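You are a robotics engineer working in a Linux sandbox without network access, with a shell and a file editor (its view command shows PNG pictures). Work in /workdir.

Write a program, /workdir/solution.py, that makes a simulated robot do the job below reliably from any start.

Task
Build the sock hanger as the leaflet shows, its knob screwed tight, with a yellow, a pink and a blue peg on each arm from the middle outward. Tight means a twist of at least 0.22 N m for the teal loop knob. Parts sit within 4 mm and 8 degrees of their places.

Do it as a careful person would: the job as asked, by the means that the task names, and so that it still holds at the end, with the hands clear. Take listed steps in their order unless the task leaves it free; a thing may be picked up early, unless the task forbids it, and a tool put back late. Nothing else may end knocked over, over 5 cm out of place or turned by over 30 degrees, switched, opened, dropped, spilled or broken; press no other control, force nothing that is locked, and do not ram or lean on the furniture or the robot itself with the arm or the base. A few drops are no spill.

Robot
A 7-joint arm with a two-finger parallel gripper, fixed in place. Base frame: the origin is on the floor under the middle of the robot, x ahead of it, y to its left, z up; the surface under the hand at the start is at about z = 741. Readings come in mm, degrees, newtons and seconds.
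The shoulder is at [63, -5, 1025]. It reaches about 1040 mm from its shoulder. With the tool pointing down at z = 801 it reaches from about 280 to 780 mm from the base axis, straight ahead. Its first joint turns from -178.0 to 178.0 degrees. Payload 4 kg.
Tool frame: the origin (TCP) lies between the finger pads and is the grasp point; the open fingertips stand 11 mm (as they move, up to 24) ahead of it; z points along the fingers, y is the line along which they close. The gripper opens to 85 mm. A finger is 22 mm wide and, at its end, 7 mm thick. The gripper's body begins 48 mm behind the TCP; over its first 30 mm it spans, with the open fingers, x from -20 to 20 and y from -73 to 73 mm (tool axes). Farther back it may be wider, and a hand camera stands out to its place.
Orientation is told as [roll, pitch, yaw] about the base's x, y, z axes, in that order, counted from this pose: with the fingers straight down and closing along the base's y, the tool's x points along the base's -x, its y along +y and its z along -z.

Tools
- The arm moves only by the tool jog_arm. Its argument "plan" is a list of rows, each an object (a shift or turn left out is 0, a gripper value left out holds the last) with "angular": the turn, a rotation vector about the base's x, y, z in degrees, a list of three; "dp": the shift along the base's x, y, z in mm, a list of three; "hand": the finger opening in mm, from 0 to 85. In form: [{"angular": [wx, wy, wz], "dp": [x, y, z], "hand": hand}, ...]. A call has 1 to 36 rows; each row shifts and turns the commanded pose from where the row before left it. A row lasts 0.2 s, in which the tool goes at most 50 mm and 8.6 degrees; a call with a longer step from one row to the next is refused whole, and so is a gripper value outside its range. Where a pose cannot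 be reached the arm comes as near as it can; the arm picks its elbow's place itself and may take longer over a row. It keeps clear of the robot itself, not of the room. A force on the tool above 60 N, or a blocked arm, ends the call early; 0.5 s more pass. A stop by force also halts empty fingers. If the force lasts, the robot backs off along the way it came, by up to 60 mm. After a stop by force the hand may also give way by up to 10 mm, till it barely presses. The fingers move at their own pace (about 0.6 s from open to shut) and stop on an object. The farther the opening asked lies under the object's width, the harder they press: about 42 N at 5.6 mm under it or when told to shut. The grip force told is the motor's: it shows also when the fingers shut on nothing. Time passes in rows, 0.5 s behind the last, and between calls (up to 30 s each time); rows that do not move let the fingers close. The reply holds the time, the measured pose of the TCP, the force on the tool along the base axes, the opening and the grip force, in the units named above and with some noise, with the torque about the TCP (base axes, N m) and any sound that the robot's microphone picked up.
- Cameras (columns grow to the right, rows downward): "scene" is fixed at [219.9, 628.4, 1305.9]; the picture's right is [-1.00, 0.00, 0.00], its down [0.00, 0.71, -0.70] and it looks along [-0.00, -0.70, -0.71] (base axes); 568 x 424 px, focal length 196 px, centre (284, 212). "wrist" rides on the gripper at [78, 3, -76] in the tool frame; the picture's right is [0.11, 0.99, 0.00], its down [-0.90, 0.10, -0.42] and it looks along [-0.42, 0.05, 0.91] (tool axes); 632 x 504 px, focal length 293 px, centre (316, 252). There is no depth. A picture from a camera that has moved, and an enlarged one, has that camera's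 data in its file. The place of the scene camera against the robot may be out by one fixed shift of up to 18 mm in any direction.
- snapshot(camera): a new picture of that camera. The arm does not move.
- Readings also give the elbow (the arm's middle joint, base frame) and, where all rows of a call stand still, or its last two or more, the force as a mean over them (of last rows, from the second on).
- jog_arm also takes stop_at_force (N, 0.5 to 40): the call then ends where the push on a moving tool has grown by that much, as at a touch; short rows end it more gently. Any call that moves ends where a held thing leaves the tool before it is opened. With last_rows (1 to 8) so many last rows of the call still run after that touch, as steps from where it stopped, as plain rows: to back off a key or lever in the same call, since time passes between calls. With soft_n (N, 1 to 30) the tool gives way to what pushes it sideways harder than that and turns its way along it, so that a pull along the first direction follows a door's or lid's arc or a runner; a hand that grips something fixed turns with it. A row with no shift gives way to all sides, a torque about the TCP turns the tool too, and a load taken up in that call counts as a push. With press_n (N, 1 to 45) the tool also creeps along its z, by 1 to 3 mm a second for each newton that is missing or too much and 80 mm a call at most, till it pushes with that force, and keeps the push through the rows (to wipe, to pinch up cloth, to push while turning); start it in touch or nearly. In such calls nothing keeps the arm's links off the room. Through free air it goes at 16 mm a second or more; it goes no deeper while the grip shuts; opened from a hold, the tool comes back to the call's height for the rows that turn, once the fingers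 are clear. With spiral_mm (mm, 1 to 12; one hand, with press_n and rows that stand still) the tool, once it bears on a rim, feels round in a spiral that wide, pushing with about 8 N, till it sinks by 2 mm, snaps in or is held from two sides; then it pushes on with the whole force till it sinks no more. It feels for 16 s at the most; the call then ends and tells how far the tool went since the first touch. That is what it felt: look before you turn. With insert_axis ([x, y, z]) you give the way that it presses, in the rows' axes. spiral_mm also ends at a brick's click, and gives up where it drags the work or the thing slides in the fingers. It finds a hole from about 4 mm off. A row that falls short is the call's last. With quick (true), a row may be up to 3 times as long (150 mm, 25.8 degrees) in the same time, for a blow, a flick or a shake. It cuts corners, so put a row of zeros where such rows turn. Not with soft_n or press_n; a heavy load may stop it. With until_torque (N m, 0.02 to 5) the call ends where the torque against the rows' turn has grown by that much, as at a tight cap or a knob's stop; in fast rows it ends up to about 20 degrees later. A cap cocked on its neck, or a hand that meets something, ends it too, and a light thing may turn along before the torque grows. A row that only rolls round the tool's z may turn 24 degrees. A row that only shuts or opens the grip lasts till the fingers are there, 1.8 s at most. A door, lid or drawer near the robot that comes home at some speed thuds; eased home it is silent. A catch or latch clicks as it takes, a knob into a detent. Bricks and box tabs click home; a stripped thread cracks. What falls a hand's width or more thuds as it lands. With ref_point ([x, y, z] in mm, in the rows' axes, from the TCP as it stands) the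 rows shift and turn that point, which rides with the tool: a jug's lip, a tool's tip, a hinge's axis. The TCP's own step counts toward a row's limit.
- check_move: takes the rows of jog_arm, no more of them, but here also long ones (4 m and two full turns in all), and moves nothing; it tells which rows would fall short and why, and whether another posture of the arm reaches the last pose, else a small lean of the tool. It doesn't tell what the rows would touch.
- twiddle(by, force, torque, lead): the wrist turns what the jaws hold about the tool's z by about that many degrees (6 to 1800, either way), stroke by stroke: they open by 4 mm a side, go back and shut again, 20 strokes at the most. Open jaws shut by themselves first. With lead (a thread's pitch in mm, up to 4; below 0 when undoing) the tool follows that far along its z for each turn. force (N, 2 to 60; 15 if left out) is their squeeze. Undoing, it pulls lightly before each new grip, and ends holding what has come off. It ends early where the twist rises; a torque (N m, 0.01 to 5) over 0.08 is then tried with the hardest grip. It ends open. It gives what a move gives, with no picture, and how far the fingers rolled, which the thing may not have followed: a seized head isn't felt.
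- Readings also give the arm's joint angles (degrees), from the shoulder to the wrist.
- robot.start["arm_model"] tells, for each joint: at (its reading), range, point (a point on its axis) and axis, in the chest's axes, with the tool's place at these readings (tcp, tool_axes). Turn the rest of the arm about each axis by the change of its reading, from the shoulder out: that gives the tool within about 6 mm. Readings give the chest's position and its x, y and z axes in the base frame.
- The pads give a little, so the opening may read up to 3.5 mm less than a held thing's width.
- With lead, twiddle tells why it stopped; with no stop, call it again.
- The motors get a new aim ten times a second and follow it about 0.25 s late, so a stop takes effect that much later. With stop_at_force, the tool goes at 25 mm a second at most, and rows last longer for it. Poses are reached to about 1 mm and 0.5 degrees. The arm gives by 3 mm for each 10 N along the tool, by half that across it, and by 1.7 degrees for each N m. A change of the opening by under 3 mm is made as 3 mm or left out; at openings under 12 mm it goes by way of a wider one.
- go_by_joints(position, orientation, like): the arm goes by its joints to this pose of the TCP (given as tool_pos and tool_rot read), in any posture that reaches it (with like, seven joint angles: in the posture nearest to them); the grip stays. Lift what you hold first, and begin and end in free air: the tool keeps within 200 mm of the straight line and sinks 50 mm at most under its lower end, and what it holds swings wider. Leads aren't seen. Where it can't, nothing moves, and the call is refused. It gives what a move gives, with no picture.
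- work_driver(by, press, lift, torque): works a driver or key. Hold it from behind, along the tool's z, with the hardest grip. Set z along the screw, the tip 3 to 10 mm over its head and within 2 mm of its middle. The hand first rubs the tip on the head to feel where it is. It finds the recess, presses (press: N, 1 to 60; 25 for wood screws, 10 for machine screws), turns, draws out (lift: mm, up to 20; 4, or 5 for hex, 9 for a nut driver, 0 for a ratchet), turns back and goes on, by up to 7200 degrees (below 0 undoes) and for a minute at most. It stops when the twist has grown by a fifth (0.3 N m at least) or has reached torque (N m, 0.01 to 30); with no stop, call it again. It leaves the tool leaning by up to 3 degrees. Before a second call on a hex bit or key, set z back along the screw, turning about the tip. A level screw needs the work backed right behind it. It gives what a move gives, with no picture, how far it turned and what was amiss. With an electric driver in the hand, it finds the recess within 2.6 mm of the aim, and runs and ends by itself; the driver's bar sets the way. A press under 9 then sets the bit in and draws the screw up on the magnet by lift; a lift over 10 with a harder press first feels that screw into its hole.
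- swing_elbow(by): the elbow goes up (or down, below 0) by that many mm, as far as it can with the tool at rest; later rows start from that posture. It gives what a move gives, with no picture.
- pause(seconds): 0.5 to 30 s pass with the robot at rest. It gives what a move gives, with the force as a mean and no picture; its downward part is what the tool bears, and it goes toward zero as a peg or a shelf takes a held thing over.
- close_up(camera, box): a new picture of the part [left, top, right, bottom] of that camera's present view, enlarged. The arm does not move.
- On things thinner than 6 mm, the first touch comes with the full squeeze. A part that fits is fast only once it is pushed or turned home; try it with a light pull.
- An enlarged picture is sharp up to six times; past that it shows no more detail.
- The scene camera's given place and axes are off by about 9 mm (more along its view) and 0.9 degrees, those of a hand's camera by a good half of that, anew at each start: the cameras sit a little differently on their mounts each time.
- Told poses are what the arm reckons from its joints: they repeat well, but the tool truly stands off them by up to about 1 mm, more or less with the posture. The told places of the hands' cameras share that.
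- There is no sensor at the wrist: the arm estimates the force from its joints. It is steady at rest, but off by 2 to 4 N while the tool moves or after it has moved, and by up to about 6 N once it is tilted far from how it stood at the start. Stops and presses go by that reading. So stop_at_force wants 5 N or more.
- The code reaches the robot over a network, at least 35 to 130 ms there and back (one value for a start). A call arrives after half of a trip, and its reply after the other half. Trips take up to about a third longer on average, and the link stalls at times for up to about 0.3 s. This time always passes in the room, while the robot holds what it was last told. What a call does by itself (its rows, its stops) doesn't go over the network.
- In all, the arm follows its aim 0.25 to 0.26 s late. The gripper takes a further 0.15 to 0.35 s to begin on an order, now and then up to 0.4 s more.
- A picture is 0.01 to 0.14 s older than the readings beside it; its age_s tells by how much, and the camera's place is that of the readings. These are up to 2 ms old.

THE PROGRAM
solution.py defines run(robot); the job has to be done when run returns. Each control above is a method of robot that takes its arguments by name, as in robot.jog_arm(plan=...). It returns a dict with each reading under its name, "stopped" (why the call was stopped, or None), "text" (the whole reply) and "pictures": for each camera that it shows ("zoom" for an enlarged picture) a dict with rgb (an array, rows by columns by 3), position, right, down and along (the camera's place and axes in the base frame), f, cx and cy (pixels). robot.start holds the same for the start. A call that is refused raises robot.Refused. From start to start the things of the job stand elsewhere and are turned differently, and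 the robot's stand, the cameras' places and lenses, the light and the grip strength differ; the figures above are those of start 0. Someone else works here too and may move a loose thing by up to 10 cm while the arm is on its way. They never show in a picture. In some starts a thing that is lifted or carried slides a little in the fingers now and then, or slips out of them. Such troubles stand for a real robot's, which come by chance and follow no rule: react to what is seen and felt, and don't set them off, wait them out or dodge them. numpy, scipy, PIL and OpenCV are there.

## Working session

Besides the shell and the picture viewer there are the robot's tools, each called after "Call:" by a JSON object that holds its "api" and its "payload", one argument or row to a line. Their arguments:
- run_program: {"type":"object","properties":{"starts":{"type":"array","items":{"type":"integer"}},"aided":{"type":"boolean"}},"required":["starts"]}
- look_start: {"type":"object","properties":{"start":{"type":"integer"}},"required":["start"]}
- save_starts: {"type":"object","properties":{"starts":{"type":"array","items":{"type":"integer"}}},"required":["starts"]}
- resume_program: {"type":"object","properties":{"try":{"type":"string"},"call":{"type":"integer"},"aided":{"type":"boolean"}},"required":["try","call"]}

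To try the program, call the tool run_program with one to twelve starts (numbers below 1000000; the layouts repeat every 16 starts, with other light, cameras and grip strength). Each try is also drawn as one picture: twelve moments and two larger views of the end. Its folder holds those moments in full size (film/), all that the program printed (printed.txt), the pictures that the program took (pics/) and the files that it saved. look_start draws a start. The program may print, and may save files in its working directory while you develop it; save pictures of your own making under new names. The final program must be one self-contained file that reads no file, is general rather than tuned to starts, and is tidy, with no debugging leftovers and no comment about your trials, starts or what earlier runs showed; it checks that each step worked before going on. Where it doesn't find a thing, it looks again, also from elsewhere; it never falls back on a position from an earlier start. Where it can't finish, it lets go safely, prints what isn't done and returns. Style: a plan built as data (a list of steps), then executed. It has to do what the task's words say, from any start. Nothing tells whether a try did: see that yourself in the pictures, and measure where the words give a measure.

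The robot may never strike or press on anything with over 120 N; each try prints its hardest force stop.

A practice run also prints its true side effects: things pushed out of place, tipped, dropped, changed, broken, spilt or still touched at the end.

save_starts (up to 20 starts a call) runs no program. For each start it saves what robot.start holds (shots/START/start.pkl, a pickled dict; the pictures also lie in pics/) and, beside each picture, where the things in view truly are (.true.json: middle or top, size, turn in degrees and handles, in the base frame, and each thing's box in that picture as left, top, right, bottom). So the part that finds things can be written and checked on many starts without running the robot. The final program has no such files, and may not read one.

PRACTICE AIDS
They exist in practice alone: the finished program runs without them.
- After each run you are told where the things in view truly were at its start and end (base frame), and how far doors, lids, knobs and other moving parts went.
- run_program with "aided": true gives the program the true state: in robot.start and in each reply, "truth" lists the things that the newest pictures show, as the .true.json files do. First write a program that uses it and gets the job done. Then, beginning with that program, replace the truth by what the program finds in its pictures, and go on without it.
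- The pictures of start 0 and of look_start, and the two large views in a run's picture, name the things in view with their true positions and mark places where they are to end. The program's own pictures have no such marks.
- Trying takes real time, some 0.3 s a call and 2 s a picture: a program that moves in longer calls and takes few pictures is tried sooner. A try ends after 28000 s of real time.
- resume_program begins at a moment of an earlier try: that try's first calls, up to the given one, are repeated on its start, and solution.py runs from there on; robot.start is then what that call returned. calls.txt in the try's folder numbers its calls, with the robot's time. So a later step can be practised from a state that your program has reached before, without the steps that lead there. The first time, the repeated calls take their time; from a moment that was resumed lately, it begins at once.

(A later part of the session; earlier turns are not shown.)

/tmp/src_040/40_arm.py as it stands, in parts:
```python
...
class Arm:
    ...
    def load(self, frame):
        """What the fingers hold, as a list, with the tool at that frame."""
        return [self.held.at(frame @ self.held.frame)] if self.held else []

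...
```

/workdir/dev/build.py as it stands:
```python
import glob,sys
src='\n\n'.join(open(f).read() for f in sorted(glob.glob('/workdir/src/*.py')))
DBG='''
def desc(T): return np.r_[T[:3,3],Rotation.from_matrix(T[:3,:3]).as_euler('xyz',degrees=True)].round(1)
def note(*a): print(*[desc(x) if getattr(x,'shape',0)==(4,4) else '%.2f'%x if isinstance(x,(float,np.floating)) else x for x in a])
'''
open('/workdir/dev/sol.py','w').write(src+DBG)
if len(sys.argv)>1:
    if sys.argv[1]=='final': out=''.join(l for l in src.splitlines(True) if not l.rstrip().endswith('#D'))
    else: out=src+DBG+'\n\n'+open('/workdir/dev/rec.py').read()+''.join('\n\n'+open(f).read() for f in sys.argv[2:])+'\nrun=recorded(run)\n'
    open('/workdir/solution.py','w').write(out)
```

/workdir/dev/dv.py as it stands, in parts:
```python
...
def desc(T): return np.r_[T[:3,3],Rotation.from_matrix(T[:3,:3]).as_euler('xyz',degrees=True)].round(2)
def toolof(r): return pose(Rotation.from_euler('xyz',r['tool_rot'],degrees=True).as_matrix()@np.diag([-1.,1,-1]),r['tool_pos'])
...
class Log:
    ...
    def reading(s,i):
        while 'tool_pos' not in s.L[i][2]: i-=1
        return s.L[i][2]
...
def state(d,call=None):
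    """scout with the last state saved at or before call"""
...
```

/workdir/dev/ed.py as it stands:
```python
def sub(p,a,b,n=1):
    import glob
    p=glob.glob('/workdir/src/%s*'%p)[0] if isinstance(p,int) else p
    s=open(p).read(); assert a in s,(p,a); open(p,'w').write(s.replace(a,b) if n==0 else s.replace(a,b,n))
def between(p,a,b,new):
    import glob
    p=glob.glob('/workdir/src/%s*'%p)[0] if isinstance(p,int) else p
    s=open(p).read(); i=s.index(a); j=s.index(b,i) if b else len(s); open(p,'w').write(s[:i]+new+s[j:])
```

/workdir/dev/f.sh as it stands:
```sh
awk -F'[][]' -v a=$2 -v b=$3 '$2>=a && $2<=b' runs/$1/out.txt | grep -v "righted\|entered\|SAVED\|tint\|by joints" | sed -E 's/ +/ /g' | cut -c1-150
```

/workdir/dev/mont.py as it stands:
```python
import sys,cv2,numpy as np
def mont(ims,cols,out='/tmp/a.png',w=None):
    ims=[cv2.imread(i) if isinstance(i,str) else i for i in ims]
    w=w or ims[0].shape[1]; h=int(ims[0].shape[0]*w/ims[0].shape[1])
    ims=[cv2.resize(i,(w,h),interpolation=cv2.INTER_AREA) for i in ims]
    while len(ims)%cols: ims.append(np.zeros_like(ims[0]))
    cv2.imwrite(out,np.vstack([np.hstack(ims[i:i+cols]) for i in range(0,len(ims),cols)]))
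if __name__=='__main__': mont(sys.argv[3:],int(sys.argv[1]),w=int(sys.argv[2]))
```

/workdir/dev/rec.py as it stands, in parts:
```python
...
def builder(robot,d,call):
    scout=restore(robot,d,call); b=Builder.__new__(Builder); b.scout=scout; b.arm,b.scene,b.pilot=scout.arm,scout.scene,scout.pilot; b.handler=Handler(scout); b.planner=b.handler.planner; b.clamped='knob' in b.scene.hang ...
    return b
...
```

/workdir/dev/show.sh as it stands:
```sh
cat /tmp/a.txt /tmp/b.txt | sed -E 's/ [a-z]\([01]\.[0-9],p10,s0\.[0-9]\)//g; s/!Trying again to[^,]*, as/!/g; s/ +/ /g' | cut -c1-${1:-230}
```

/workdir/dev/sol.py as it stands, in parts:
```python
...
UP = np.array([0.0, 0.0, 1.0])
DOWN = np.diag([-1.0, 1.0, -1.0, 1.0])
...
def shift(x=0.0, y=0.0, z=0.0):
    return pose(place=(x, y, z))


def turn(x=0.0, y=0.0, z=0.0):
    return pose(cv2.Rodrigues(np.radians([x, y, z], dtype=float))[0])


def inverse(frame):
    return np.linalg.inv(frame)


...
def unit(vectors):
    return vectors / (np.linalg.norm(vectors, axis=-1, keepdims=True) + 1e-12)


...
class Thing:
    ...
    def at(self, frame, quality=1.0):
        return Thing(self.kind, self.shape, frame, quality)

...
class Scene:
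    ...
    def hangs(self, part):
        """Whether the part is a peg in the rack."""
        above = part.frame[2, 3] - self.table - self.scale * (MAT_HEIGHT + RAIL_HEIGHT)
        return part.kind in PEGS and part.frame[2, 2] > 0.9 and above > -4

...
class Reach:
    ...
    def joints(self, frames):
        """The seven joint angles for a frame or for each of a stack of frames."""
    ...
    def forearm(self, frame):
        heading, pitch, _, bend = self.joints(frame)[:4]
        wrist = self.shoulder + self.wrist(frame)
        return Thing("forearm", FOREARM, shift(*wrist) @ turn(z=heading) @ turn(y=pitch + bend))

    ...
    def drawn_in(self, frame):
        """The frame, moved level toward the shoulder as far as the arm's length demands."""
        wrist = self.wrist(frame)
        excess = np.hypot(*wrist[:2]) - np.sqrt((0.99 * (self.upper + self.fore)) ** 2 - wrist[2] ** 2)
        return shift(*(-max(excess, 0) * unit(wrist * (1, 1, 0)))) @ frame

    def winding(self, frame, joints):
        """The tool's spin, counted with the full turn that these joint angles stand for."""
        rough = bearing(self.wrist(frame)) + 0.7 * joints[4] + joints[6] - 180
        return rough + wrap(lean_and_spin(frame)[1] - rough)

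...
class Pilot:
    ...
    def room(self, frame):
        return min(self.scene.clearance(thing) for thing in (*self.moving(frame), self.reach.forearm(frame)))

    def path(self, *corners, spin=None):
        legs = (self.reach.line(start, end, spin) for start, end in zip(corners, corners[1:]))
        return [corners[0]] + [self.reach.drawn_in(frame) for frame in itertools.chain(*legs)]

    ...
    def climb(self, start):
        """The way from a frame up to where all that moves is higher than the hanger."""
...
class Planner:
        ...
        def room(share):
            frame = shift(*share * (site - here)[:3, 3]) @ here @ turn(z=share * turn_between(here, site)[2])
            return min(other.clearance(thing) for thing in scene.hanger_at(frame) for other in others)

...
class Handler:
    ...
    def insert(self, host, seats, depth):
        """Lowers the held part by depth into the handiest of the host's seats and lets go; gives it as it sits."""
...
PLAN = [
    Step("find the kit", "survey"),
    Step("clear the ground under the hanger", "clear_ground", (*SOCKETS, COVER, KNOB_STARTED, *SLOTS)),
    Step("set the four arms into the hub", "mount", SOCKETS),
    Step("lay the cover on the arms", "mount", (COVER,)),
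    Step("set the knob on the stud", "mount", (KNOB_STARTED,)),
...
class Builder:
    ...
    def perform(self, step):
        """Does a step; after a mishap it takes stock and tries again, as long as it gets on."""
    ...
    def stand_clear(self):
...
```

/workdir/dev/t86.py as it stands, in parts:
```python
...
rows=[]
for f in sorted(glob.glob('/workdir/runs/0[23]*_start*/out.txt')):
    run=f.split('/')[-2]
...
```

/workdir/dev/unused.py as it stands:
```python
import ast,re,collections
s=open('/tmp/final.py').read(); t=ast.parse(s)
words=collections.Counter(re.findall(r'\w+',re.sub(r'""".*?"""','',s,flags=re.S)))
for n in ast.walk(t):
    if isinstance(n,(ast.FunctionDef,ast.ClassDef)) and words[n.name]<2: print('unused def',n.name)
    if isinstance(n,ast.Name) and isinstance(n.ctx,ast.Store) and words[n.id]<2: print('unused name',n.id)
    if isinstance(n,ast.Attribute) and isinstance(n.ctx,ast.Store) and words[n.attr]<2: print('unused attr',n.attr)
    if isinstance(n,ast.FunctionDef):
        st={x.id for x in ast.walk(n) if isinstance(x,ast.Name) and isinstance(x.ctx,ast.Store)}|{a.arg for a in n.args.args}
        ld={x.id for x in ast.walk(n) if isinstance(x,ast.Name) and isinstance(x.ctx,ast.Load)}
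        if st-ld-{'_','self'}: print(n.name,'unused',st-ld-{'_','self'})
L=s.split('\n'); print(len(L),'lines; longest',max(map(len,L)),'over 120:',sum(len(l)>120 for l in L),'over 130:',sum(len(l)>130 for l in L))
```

```bash
cd /workdir && cat dev/calls.py; python3 dev/calls.py 040_start123 614 630 | cut -c1-260; python3 - <<'EOF'
import pickle
L=pickle.load(open('/workdir/runs/040_start123/log.pkl','rb'))
for i in (627,628):
    print(L[i][1]); print(L[i][2]['text'][:600])
print(L[0][2]['arm_model']['range'])
EOF
sed -n 187,238p src/40_arm.py; sh dev/f.sh 040_start129 235 300 | head -20
```

```text
import sys,pickle,numpy as np
np.set_printoptions(linewidth=220,suppress=True,precision=1)
L=pickle.load(open('/workdir/runs/%s/log.pkl'%sys.argv[1],'rb'))
names=sys.argv[4:]
for i in range(int(sys.argv[2]),min(len(L),int(sys.argv[3])+1)):
    n,kw,r=L[i]
    if 'tool_pos' in r and n!='close_up':
        dp=sum((np.array(x.get('dp',(0,0,0)),float) for x in kw.get('plan',[])),np.zeros(3))
        print(i,n[:4],len(kw.get('plan',[])),dp,{k:v for k,v in kw.items() if k in('stop_at_force',)} or '','->',r['tool_pos'],r['tool_rot'],'F',r.get('mean force',r['ft_force']),'T',r['wrist_torque'],'o',r['opening'],'j',np.round(r['joint angles']).astype(int),r['stopped'] or '',r.get('sound') or '')
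    else:
        print(i,n,r.get('refused',''),[(t['name'][:12],t['centre'],t.get('yaw'),t.get('tilt')) for t in r.get('truth') or () if any(x in t['name'] for x in names)])
614 close_up  []
615 jog_ 4 [ 0.   0.  19.6]  -> [346.2, 346.1, 1018.3] [0.2, -0.4, 90.1] F [0.11, 3.29, 1.08] T [-0.69, -0.04, -0.31] o 21.8 j [  51   20    2   86   -1   73 -139]  
616 jog_ 3 [0. 0. 0.]  -> [346.2, 346.0, 1018.2] [0.2, -0.4, 90.1] F [0.37, 3.76, 0.95] T [-0.69, -0.07, -0.31] o 53.8 j [  51   20    2   86   -1   73 -139]  
617 jog_ 20 [ 184.  -131.3    2.9]  -> [530.7, 214.4, 1021.6] [-10.2, -23.7, -171.5] F [-0.5, -0.28, -0.19] T [0.03, 0.07, 0.19] o 53.8 j [ 10  49 -19  43  -3 109 -19]  
618 close_up  []
619 jog_ 9 [  18.7    6.  -211.2]  -> [549.1, 220.8, 810.5] [-7.4, -39.4, -172.5] F [-1.29, 1.75, 0.33] T [-0.15, -0.27, 0.33] o 53.8 j [ 14  78 -15  24  -2 114 -17]  
620 close_up  []
621 jog_ 4 [ -9.3   3.  -20.9]  -> [538.9, 221.4, 792.7] [-3.7, -42.9, -176.7] F [-1.23, 0.24, 0.19] T [0.12, -0.14, 0.24] o 53.8 j [ 12  84 -32  21  13 118 -25]  
622 jog_ 6 [ -9.1   2.4 -12.9] {'stop_at_force': 7.0} -> [538.9, 221.4, 792.8] [-3.7, -42.9, -176.6] F [-1.4, 0.3, 0.0] T [0.11, -0.16, 0.24] o 53.8 j [ 12  84 -32  21  13 118 -25]  
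623 jog_ 8 [-19.2   2.3 -22.7] {'stop_at_force': 7.0} -> [519.2, 224.2, 770.2] [-1.9, -45.7, -177.3] F [-1.45, 2.35, -0.07] T [-0.17, -0.07, 0.38] o 53.8 j [ 13  85 -32  24  13 116 -26]  
624 jog_ 3 [-2.4 -0.5 -2.9] {'stop_at_force': 7.0} -> [517.0, 223.7, 766.9] [-1.8, -46.4, -176.8] F [-2.84, 1.8, -0.31] T [-0.17, -0.28, 0.42] o 53.8 j [ 13  86 -32  23  13 117 -25]  
625 jog_ 3 [0. 0. 0.]  -> [517.1, 223.6, 767.2] [-1.8, -46.4, -176.8] F [-2.12, 2.09, 0.02] T [-0.18, -0.1, 0.5] o 12.5 j [ 13  86 -32  23  13 117 -25]  
626 jog_ 7 [ 0.  0. 44.]  -> [516.8, 223.1, 811.5] [-2.0, -45.8, -176.8] F [-1.58, 2.92, -0.04] T [-0.14, -0.04, 0.38] o 12.5 j [ 14  80 -22  26   4 118 -24]  
627 jog_ 10 [ 25.9  -5.6 220.8]  -> [516.8, 223.1, 811.6] [-2.0, -45.8, -176.8] F [-1.7, 2.7, 0.0] T [-0.12, -0.05, 0.36] o 12.5 j [ 14  80 -22  26   4 118 -24]  
628 jog_ 10 [ 25.9  -5.6 220.7]  -> [518.5, 222.0, 811.5] [-2.0, -45.7, -176.8] F [-2.8, 3.1, -1.6] T [-0.16, -0.02, 0.53] o 12.5 j [ 15  80 -19  26   1 118 -23]  
629 jog_ 10 [ 25.9  -5.6 220.6]  -> [521.6, 221.4, 812.6] [-2.0, -45.1, -176.8] F [-1.0, 1.5, -1.6] T [-0.09, 0.06, 0.53] o 12.5 j [ 14  80 -23  26   5 118 -24]  
630 jog_ 10 [ 25.9  -5.6 218.3]  -> [524.0, 220.5, 813.3] [-2.6, -44.7, -176.9] F [-2.9, 1.7, -1.4] T [-0.14, -0.13, 0.47] o 12.5 j [ 13  80 -23  26   5 118 -24]  
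{'plan': [{'dp': [14.165404831951378, -2.5125559728968483, 2.5], 'angular': [-3.356059154970531e-13, 4.7393821921465146e-11, 4.416697812775665e-15]}, {'dp': [1.9243643014483496, -6.158408644959991, 2.5], 'angular': [0.0, 0.0, 0.0]}, {'dp': [12.76137742689707, 3.9760943014150882, 35.97026929206629], 'angular': [1.2259279214874323, -3.806719128305676, -0.04190853992075912]}, {'dp': [9.781987042738706, 3.037459587174851, 35.970269292066405], 'angular': [1.211256257104485, -3.811909193001713, -0.0246541519299232]}, {'dp': [-3.1828534092189784, -0.9902299159965082, 35.97026929206629], 'angular': [1.1953743441115823, -3.8173024422207416, -0.008801385976047679]}, {'dp': [-3.1828534092189784, -0.9902299159965366, 35.97026929206629], 'angular': [1.1783852257684684, -3.8228681271106684, 0.005566837194794627]}, {'dp': [-3.1828534092188647, -0.9902299159965366, 35.970269292066405], 'angular': [1.160397381556601, -3.8285744131418067, 0.01837544523728653]}, {'dp': [-3.1828534092189784, -0.9902299159965082, 35.97026929206629], 'angular': [1.141524185264945, -3.834388534107389, 0.029557579088894996]}, {}, {}]}
time: 1254.9
tool_pos: [516.8, 223.1, 811.6]
tool_rot: [-2.0, -45.8, -176.8]
ft_force: [-1.7, 2.7, 0.0]
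wrist_torque: [-0.12, -0.05, 0.36]
opening: 12.5
grasp_force: 43.5
joint angles: [14.0, 79.7, -22.3, 26.5, 3.7, 117.7, -24.1]
elbow: [463.0, 94.0, 1101.9]
out of reach, approached as far as the arm can: row 1 (row 1: joint 6 at its end (1 is at the shoulder); short by 15.0 mm and 0.0 degrees)
joints allow a turn about the tool's z of: [160.0, -200.0]
chest position: [-0.1, -0.2, 1024.9]
chest axes: [[1.0, 0.0, 0.0], [0.0, 1.0, 0.0], [0.0, 0.0, 1.0]]
{'plan': [{'dp': [14.16477805265231, -2.512757083434906, 2.5], 'angular': [-3.356059154970531e-13, 4.7393821921465146e-11, 4.416697812775665e-15]}, {'dp': [1.9240345555863314, -6.158505122688837, 2.5], 'angular': [0.0, 0.0, 0.0]}, {'dp': [12.756027828960669, 3.9744328138338005, 35.95360262539964], 'angular': [1.2259279214874323, -3.806719128305676, -0.04190853992075912]}, {'dp': [9.788293165836194, 3.039418663023042, 35.95360262539964], 'angular': [1.211256257104485, -3.811909193001713, -0.0246541519299232]}, {'dp': [-3.1828534092189784, -0.9902299159965082, 35.95360262539964], 'angular': [1.1953743441115823, -3.8173024422207416, -0.008801385976047679]}, {'dp': [-3.1828534092189784, -0.9902299159965366, 35.95360262539975], 'angular': [1.1783852257684684, -3.8228681271106684, 0.005566837194794627]}, {'dp': [-3.1828534092188647, -0.9902299159965366, 35.95360262539964], 'angular': [1.160397381556601, -3.8285744131418067, 0.01837544523728653]}, {'dp': [-3.1828534092189784, -0.9902299159965082, 35.95360262539964], 'angular': [1.141524185264945, -3.834388534107389, 0.029557579088894996]}, {}, {}]}
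time: 1256.8
tool_pos: [518.5, 222.0, 811.5]
tool_rot: [-2.0, -45.7, -176.8]
ft_force: [-2.8, 3.1, -1.6]
wrist_torque: [-0.16, -0.02, 0.53]
opening: 12.5
grasp_force: 43.6
joint angles: [14.6, 79.7, -19.0, 25.8, 1.2, 118.1, -23.0]
elbow: [462.0, 99.0, 1102.1]
out of reach, approached as far as the arm can: row 1 (row 1: joint 6 at its end (1 is at the shoulder); short by 13.0 mm and 0.0 degrees)
joints allow a turn about the tool's z of: [160.0, -200.0]
chest position: [-0.1, -0.2, 1024.9]
chest axes: [[1.0, 0.0, 0.0], [0.0, 1.0, 0.0], [0.0, 0.0, 1.0]]
[[-175.0, 175.0], [-126.0, 126.0], [-175.0, 175.0], [2.0, 145.0], [-175.0, 175.0], [-117.0, 117.0], [-175.0, 175.0]]
        self.follow([shift(z=GIVE * push) @ self.frame])
        return push > 4

    def wring(self, width, steps):
        """Grips, turns clockwise till that gets hard or pries the fingers apart, and opens; gives the twist borne.

        The torque reading drifts as the arm moves, so the twist is its change on letting go.
        """
        free = self.twist
        self.grip(0)
        self.strength, askew = self.reading["grasp_force"], self.opening > width + 3
        for _ in range(steps):
            if self.twist - free > 0.38 or abs(self.opening - width) > 3:
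                break
            self.follow([self.frame @ turn(z=3)])
        loaded, opening = self.twist, self.opening
        note("  wring", _, free, loaded, self.opening, self.strength)  #D
        self.grip(max(opening, width) + 10)
        if askew or opening < width - 3:
            raise Trouble("the fingers have no hold on the knob")
        return loaded - self.twist

    def spin_to(self, goal):
        """The turn about the vertical that leads to the goal within the wrist's range."""
        return (self.reach.winding(goal, self.reach.joints(goal))
                - self.reach.winding(self.frame, self.reading["joint angles"]))

    def unwind(self):
        """Rolls the wrist away from its end, if it stands there, and raises the elbow."""
        roll = self.reading["joint angles"][6]
        if abs(roll) > 168:
            self.follow([self.frame @ turn(z=30 * np.sign(roll))])
        self.do("swing_elbow", by=200)

    def by_joints(self, goal):
        """Goes to the goal, if the robot finds a way, and ends with the elbow up."""
        orientation = Rotation.from_matrix((goal @ DOWN)[:3, :3]).as_euler("xyz", degrees=True)
        with contextlib.suppress(self.robot.Refused):
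            self.reading = self.robot.go_by_joints(position=goal[:3, 3].tolist(), orientation=orientation.tolist(),
                                                   like=self.reach.joints(goal).tolist())
        note("  by joints", self.reading["joint angles"], self.reach.joints(goal), REC.log[-1][2].get("refused"))  #D

    def grip(self, opening):
        self.do("jog_arm", plan=[{"hand": float(np.clip(opening, 0, 85))}, {}, {}])

    def vantage(self, frame):
        """The camera of the whole picture with the tool at that frame."""
        view = copy.copy(self.lens)
        view.frame = frame @ self.mount @ self.fix
        view.blockers = [Thing("fingers", finger_shape(round(self.opening)), frame)] + self.load(frame)
        return view

[236] wring 7 -0.03 0.35 33.10 24.40
[241] wring 2 -0.05 0.47 33.10 24.50
[242] twists [0.37 0.48] 24.50
[246] hanger [-0.1 0. -0. -0. 0. -0.4] 0.96
[254] hanger [ 0.1 -0. -0. 0. -0. 0. ] 0.94
[255] seen [ 0.2 0.4 0.7 -0. -0. 0.9] 0.82
[260] wring 0 0.12 0.57 9.20 24.60
[261] Trying again to screw the knob tight, as the fingers have no hold on the knob.
[264] hanger [ 0.3 -0. -0. -0. -0. -0.1] 0.94
[275] hanger [ 0.3 0. -0. 0. 0. -0.1] 0.97
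[277] seen [-0.1 0.7 0.2 0. -0. 9.8] 0.83
[291] wring 7 0.02 0.61 33.10 24.80
[295] wring 1 0.00 0.42 34.10 24.60
[296] twists [0.58 0.52] 24.60
[300] hanger [ 0.1 -0.1 -0. -0. 0. -0.3] 0.98
```

View /workdir/runs/040_start123/film.png

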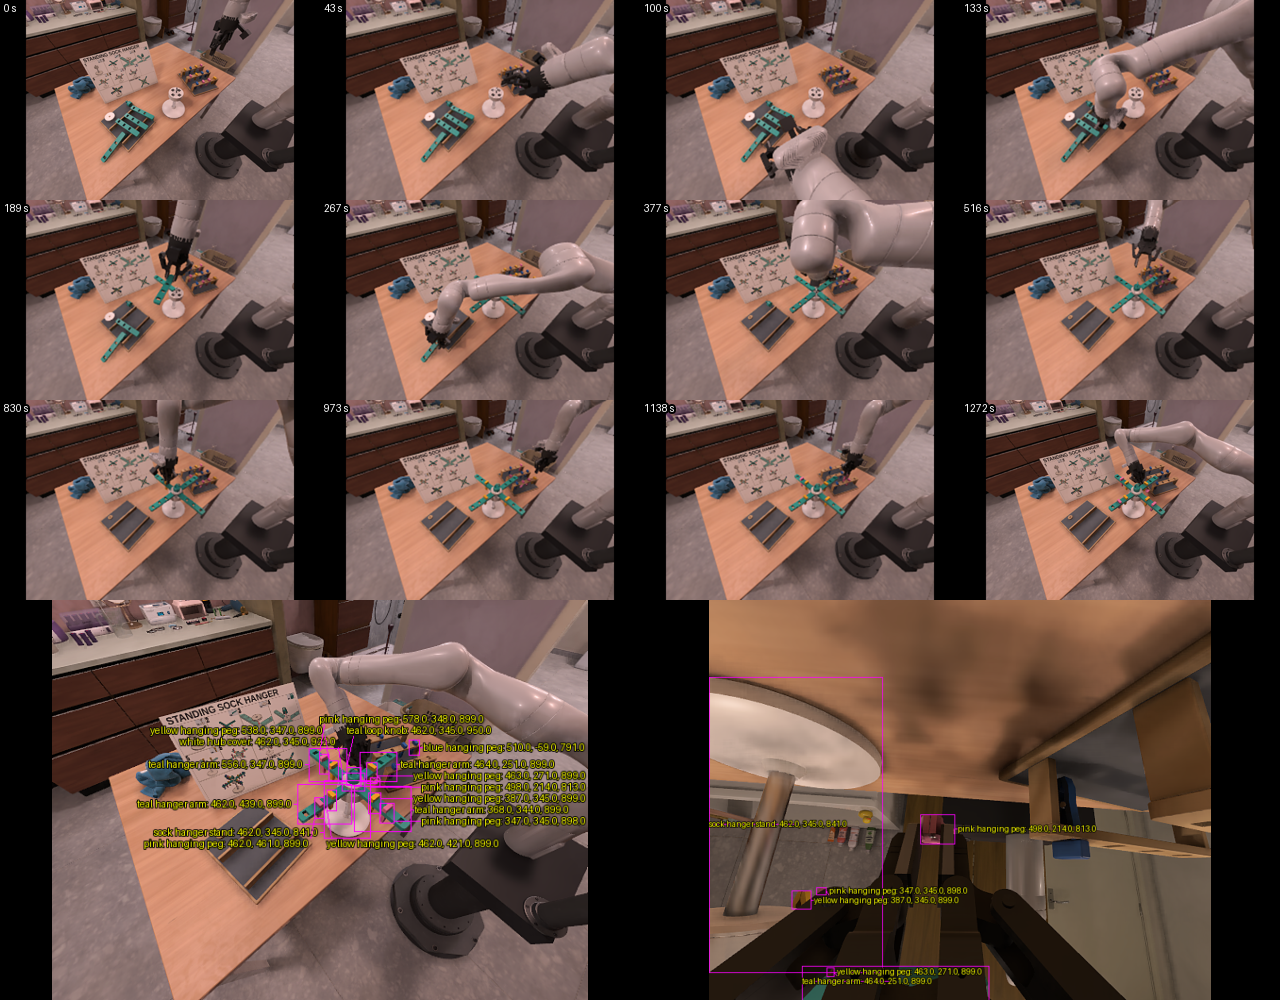

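```bash
cd /workdir && python3 - <<'EOF'
import sys; sys.path.insert(0,'dev')
from ed import *
between(40,'''    def drawn_in(self, frame):''','''    def winding(''','''    def drawn_in(self, frame):
        """The frame, moved level toward the shoulder and leant, as far as the arm's length and the wrist demand."""
        wrist = self.wrist(frame)
        excess = np.hypot(*wrist[:2]) - np.sqrt((0.99 * (self.upper + self.fore)) ** 2 - wrist[2] ** 2)
        frame = shift(*(-max(excess, 0) * unit(wrist * (1, 1, 0)))) @ frame
        while self.joints(frame)[5] > 115:
            frame = frame @ turn(*unit(np.cross(UP, (inverse(frame) @ self.forearm(frame).frame)[:3, 2])))
        return frame

''')
EOF
cat > dev/t89.py <<'EOF'
from dv import *
S=state('040_start123',626); sc=S.scene; arm=S.arm; P=S.pilot
peg=[p for p in sc.loose if not sc.hangs(p)][0]; sc.loose.remove(peg)
arm.held=peg.at(inverse(toolof(S.L.reading(625)))@peg.frame)
print(arm.reach.joints(arm.frame))
for f in P.climb(arm.frame): print(desc(f@DOWN),arm.reach.joints(f).round(),P.room(f))
import collections
C=collections.Counter()
for d in glob.glob('/workdir/runs/0[34]*_start*/log.pkl'):
    for n,kw,r in pickle.load(open(d,'rb')):
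        for l in r.get('text','').splitlines():
            if 'sound' in l or 'heard' in l: C[n,''.join(c for c in l if not c.isdigit())[:60]]+=1
print(C.most_common(20))
EOF
cd dev && python3 t89.py
```

```text
[ 18.33  78.26   0.    27.12 -14.51 118.25 -17.73]
[ 516.8  223.1  811.5   -2.   -45.8 -176.8] [ 18.  78.   0.  27. -15. 118. -18.] 25.0
[ 530.31  221.8   828.92   -3.37  -41.06 -177.11] [ 18.  74.   0.  32. -14. 114. -17.] 25.0
[ 531.25  216.61  846.34   -3.61  -40.11 -177.18] [ 17.  71.   0.  34. -14. 113. -17.] 25.0
[ 544.65  220.83  883.53   -4.91  -36.41 -176.18] [ 17.  68.   0.  31. -14. 115. -17.] 25.0
[ 545.03  220.95  920.73   -5.72  -33.62 -175.2 ] [ 17.  63.   0.  33. -14. 115. -16.] 21.11261167538857
[ 541.22  219.75  957.93   -6.45  -30.82 -174.32] [ 17.  58.   0.  36. -14. 114. -16.] 20.552344979626085
[ 537.4   218.55  995.12   -7.29  -27.07 -173.66] [ 17.  53.   0.  39. -13. 113. -15.] 25.0
[ 533.59  217.35 1032.32   -8.23  -22.34 -173.23] [ 17.  47.   0.  42. -13. 111. -15.] 25.0
[(('jog_arm', 'heard: thud'), 27), (('jog_arm', 'heard: thud, thud'), 2)]
```

```bash
cd /workdir && cat > dev/x_res.py <<'EOF'
def run(robot):
    b=builder(robot,'040_start123',614)
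    try:
        for step in PLAN[7:]: b.perform(step)
        print('The hanger is built.')
    except Trouble as t: print('Stopped',t)
    b.stand_clear()
EOF
(python3 dev/dry2.py 0 1 0 1 2 3 4 5 6 7 >/tmp/a.txt 2>&1 & sleep 2; python3 dev/dry2.py 0 1 8 9 10 11 12 13 14 15 >/tmp/b.txt 2>&1; wait; sh dev/show.sh) | cut -c1-30 | tr '\n' ';'; sed -i 's#0\[23\]\*_start#04*_start#' dev/t86.py; python3 dev/t86.py | cut -c1-150; python3 dev/build.py dev dev/x_res.py
```

```text
0/0 ok 13s short 0;1/0 ok 12s short 0 k(0.6,p5,s0;2/0 ok 14s short 0 a(1.3,p2.5,;3/0 ok 13s short 0 a(0.8,p2.5,;4/0 ok 25s short 0 DOWN[637 16;5/0 ok 15s short 0 DOWN[ 565 5;6/0 ok 18s short 0 DOWN[554 25;7/0 ok 12s short 0 a(0.0,p3.5,;8/0 ok 15s short 0 a(0.1,p2.5,;9/0 ok 14s short 0 a(0.0,p2.5,;10/0 ok 37s short 0 a(0.1,p7,s;11/0 ok 19s short 0 a(3.5,p10,;12/0 ok 19s short 0 DOWN[ 547 ;13/0 ok 16s short 0 a(0.3,p2.5;14/0 ok 15s short 0 a(2.7,p10,;15/0 ok 14s short 0 a(3.4,p10,;-45 1 tries Counter({1: 1}) stirs Counter({0: 1}) off [0.7 0.7 0.7] shift [1.1 1.1]
-24 1 tries Counter({1: 1}) stirs Counter({0: 1}) off [0.5 0.5 0.5] shift [0. 0.]
-12 1 tries Counter({1: 1}) stirs Counter({2: 1}) off [0.8 0.8 0.8] shift [0.9 0.9]
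12 2 tries Counter({1: 2}) stirs Counter({0: 2}) off [1.  1.2 1.2] shift [1.1 1.4]
35 5 tries Counter({1: 5}) stirs Counter({0: 5}) off [1.  1.5 1.9] shift [3.1 6.9]
45 1 tries Counter({1: 1}) stirs Counter({0: 1}) off [1.1 1.1 1.1] shift [1.6 1.6]
53 1 tries Counter({1: 1}) stirs Counter({1: 1}) off [2.2 2.2 2.2] shift [0.6 0.6]
```

Call:
{"api": "resume_program", "payload": {
  "try": "040_start123",
  "call": 614
}}

```text
start 123: the program ran to its end; ended at 1797 s after 339 calls; force stops 0; side effects: none; picture: runs/041_start123/film.png
truly, at the start (base frame, mm): sock hanger stand middle [462.0, 345.0, 841.0], turned 47.0 degrees; teal hanger arm middle [483.0, 744.0, 752.0], turned 105.0 degrees; teal hanger arm middle [520.0, 644.0, 772.0], turned 19.0 degrees; teal hanger arm middle [521.0, 589.0, 772.0], turned 19.0 degrees; teal hanger arm middle [546.0, 529.0, 772.0], turned 22.0 degrees; white hub cover middle [660.0, 694.0, 762.0], turned 61.0 degrees; teal loop knob middle [675.0, 558.0, 767.0], turned -164.0 degrees; yellow hanging peg middle [607.0, -38.0, 791.0], turned 80.0 degrees; yellow hanging peg middle [430.0, -32.0, 791.0], turned -102.0 degrees; yellow hanging peg middle [542.0, 36.0, 791.0], turned 72.0 degrees; yellow hanging peg middle [638.0, 57.0, 791.0], turned 72.0 degrees; pink hanging peg middle [461.0, 63.0, 791.0], turned -117.0 degrees; pink hanging peg middle [591.0, -85.0, 791.0], turned 62.0 degrees; pink hanging peg middle [445.0, 16.0, 791.0], turned 81.0 degrees; pink hanging peg middle [557.0, 84.0, 791.0], turned 72.0 degrees; blue hanging peg middle [510.0, -59.0, 791.0], turned -115.0 degrees
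truly, at the end (base frame, mm): sock hanger stand middle [462.0, 345.0, 841.0], turned 46.0 degrees; teal hanger arm middle [464.0, 251.0, 899.0], turned -88.0 degrees; teal hanger arm middle [368.0, 343.0, 899.0], turned -179.0 degrees; teal hanger arm middle [556.0, 347.0, 899.0], turned 1.0 degrees; teal hanger arm middle [460.0, 439.0, 899.0], turned 91.0 degrees; white hub cover middle [462.0, 345.0, 922.0], turned -60.0 degrees; teal loop knob middle [462.0, 345.0, 950.0], turned -121.0 degrees; yellow hanging peg middle [460.0, 421.0, 899.0], turned -87.0 degrees; yellow hanging peg middle [463.0, 271.0, 899.0], turned -88.0 degrees; yellow hanging peg middle [387.0, 344.0, 899.0], turned 1.0 degrees; yellow hanging peg middle [538.0, 347.0, 899.0], turned -178.0 degrees; pink hanging peg middle [460.0, 461.0, 899.0], turned 92.0 degrees; pink hanging peg middle [578.0, 348.0, 899.0], turned -179.0 degrees; pink hanging peg middle [347.0, 343.0, 898.0], turned 1.0 degrees; pink hanging peg middle [464.0, 231.0, 898.0], turned 92.0 degrees; blue hanging peg middle [458.0, 500.0, 899.0], turned 92.0 degrees
solution.py:2238: UserWarning: Gimbal lock detected. Setting third angle to zero since it is not possible to uniquely determine all angles.
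  note("set down", move.goal.frame)  #D
```

```bash
cd /workdir && sh dev/f.sh 041_start123 0 3000 | grep "take\|Trying\|Stopped\|built\|set down" | cut -c1-140; python3 dev/build.py final; cp solution.py /tmp/final.py; python3 dev/unused.py; python3 -m pyflakes solution.py 2>&1 | head; grep -n "note(\|save_state\|REC\b\|#D\|open(\|pickle" solution.py; grep -n "#" solution.py | grep -v "# ---" | cut -c1-170; sed -n 1,30p solution.py; rm -rf /tmp/src_042; cp -r src /tmp/src_042
```

```text
[2] take pink peg [485.3 245. 747. -87.7 82.1 49.5] grip [-20.7 -6.5 -35.9 -54.7 30. -35.3] 34.08 24.50 10
[14] set down [558. 623.8 756.4 -11.5 90. 0. ]
[29] take pink peg [560.7 625.6 757.1 -72.3 87.4 -59. ] grip [-21.6 0. -0.5 0. 55. 0. ] 25.11 4.60 10
[40] set down [ 613.6 224.5 746.2 -131.5 90. 0. ]
[59] take pink peg [612.3 226.2 746.4 -87.4 85.7 45.5] grip [-21.3 0. 9.4 180. 78. 180. ] 25.11 4.07 10
[126] take blue peg [ 621.7 10.6 809. -0.2 0.1 -108.3] grip [ 0. 0. 26.5 180. 0. 90. ] 12.03 0.00 10
[162] take blue peg [ 525. -10.5 809.2 -0.2 0.1 -108.3] grip [ 0. 0. 26.5 180. 0. 90. ] 12.03 0.00 10
[195] take blue peg [ 509.2 -58.4 809.1 -0.2 0.1 -108.3] grip [ 0. 0. 26.5 180. 0. 90. ] 12.03 0.00 10
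[237] take blue peg [ 475.7 111.9 809.7 -0.2 0.1 -108.3] grip [ 0. 2.7 28.3 180. 12. 90. ] 12.03 0.07 10
[337] The hanger is built.
unused def run
2620 lines; longest 120 over 120: 0 over 130: 0
python3.13: No module named pyflakes
612:# Hue in degrees, its tolerances down and up, and the saturations between which a colour starts to count.
613:# Pink turns violet where it is overexposed.
786:        # A glossy face seen at a slant mirrors the table, yet stays greener than it.
985:# How far, along and about the base axes, a thing may lie off its expected pose.
"""Builds the standing sock hanger: four arms, the cover, the knob, then twelve pegs.

Every thing is a union of convex solids. Its pose comes from fitting that model's edges to
pictures of the wrist camera, which is first calibrated on the hub. The same models serve to
choose grips that are in reach and clear of the surroundings. Lengths are mm, angles degrees.
"""
import contextlib
import copy
import functools
import itertools
from dataclasses import dataclass, field

import cv2
import numpy as np
from scipy.optimize import least_squares
from scipy.spatial import ConvexHull
from scipy.spatial.distance import cdist
from scipy.spatial.transform import Rotation

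UP = np.array([0.0, 0.0, 1.0])
DOWN = np.diag([-1.0, 1.0, -1.0, 1.0])
ROUGH_TABLE = 741.0
ROUGH_CAMERA = (78.0, 0.0, -76.0)


class Trouble(Exception):
    """A step did not work out."""


# ---------------------------------------------------------------- poses
```

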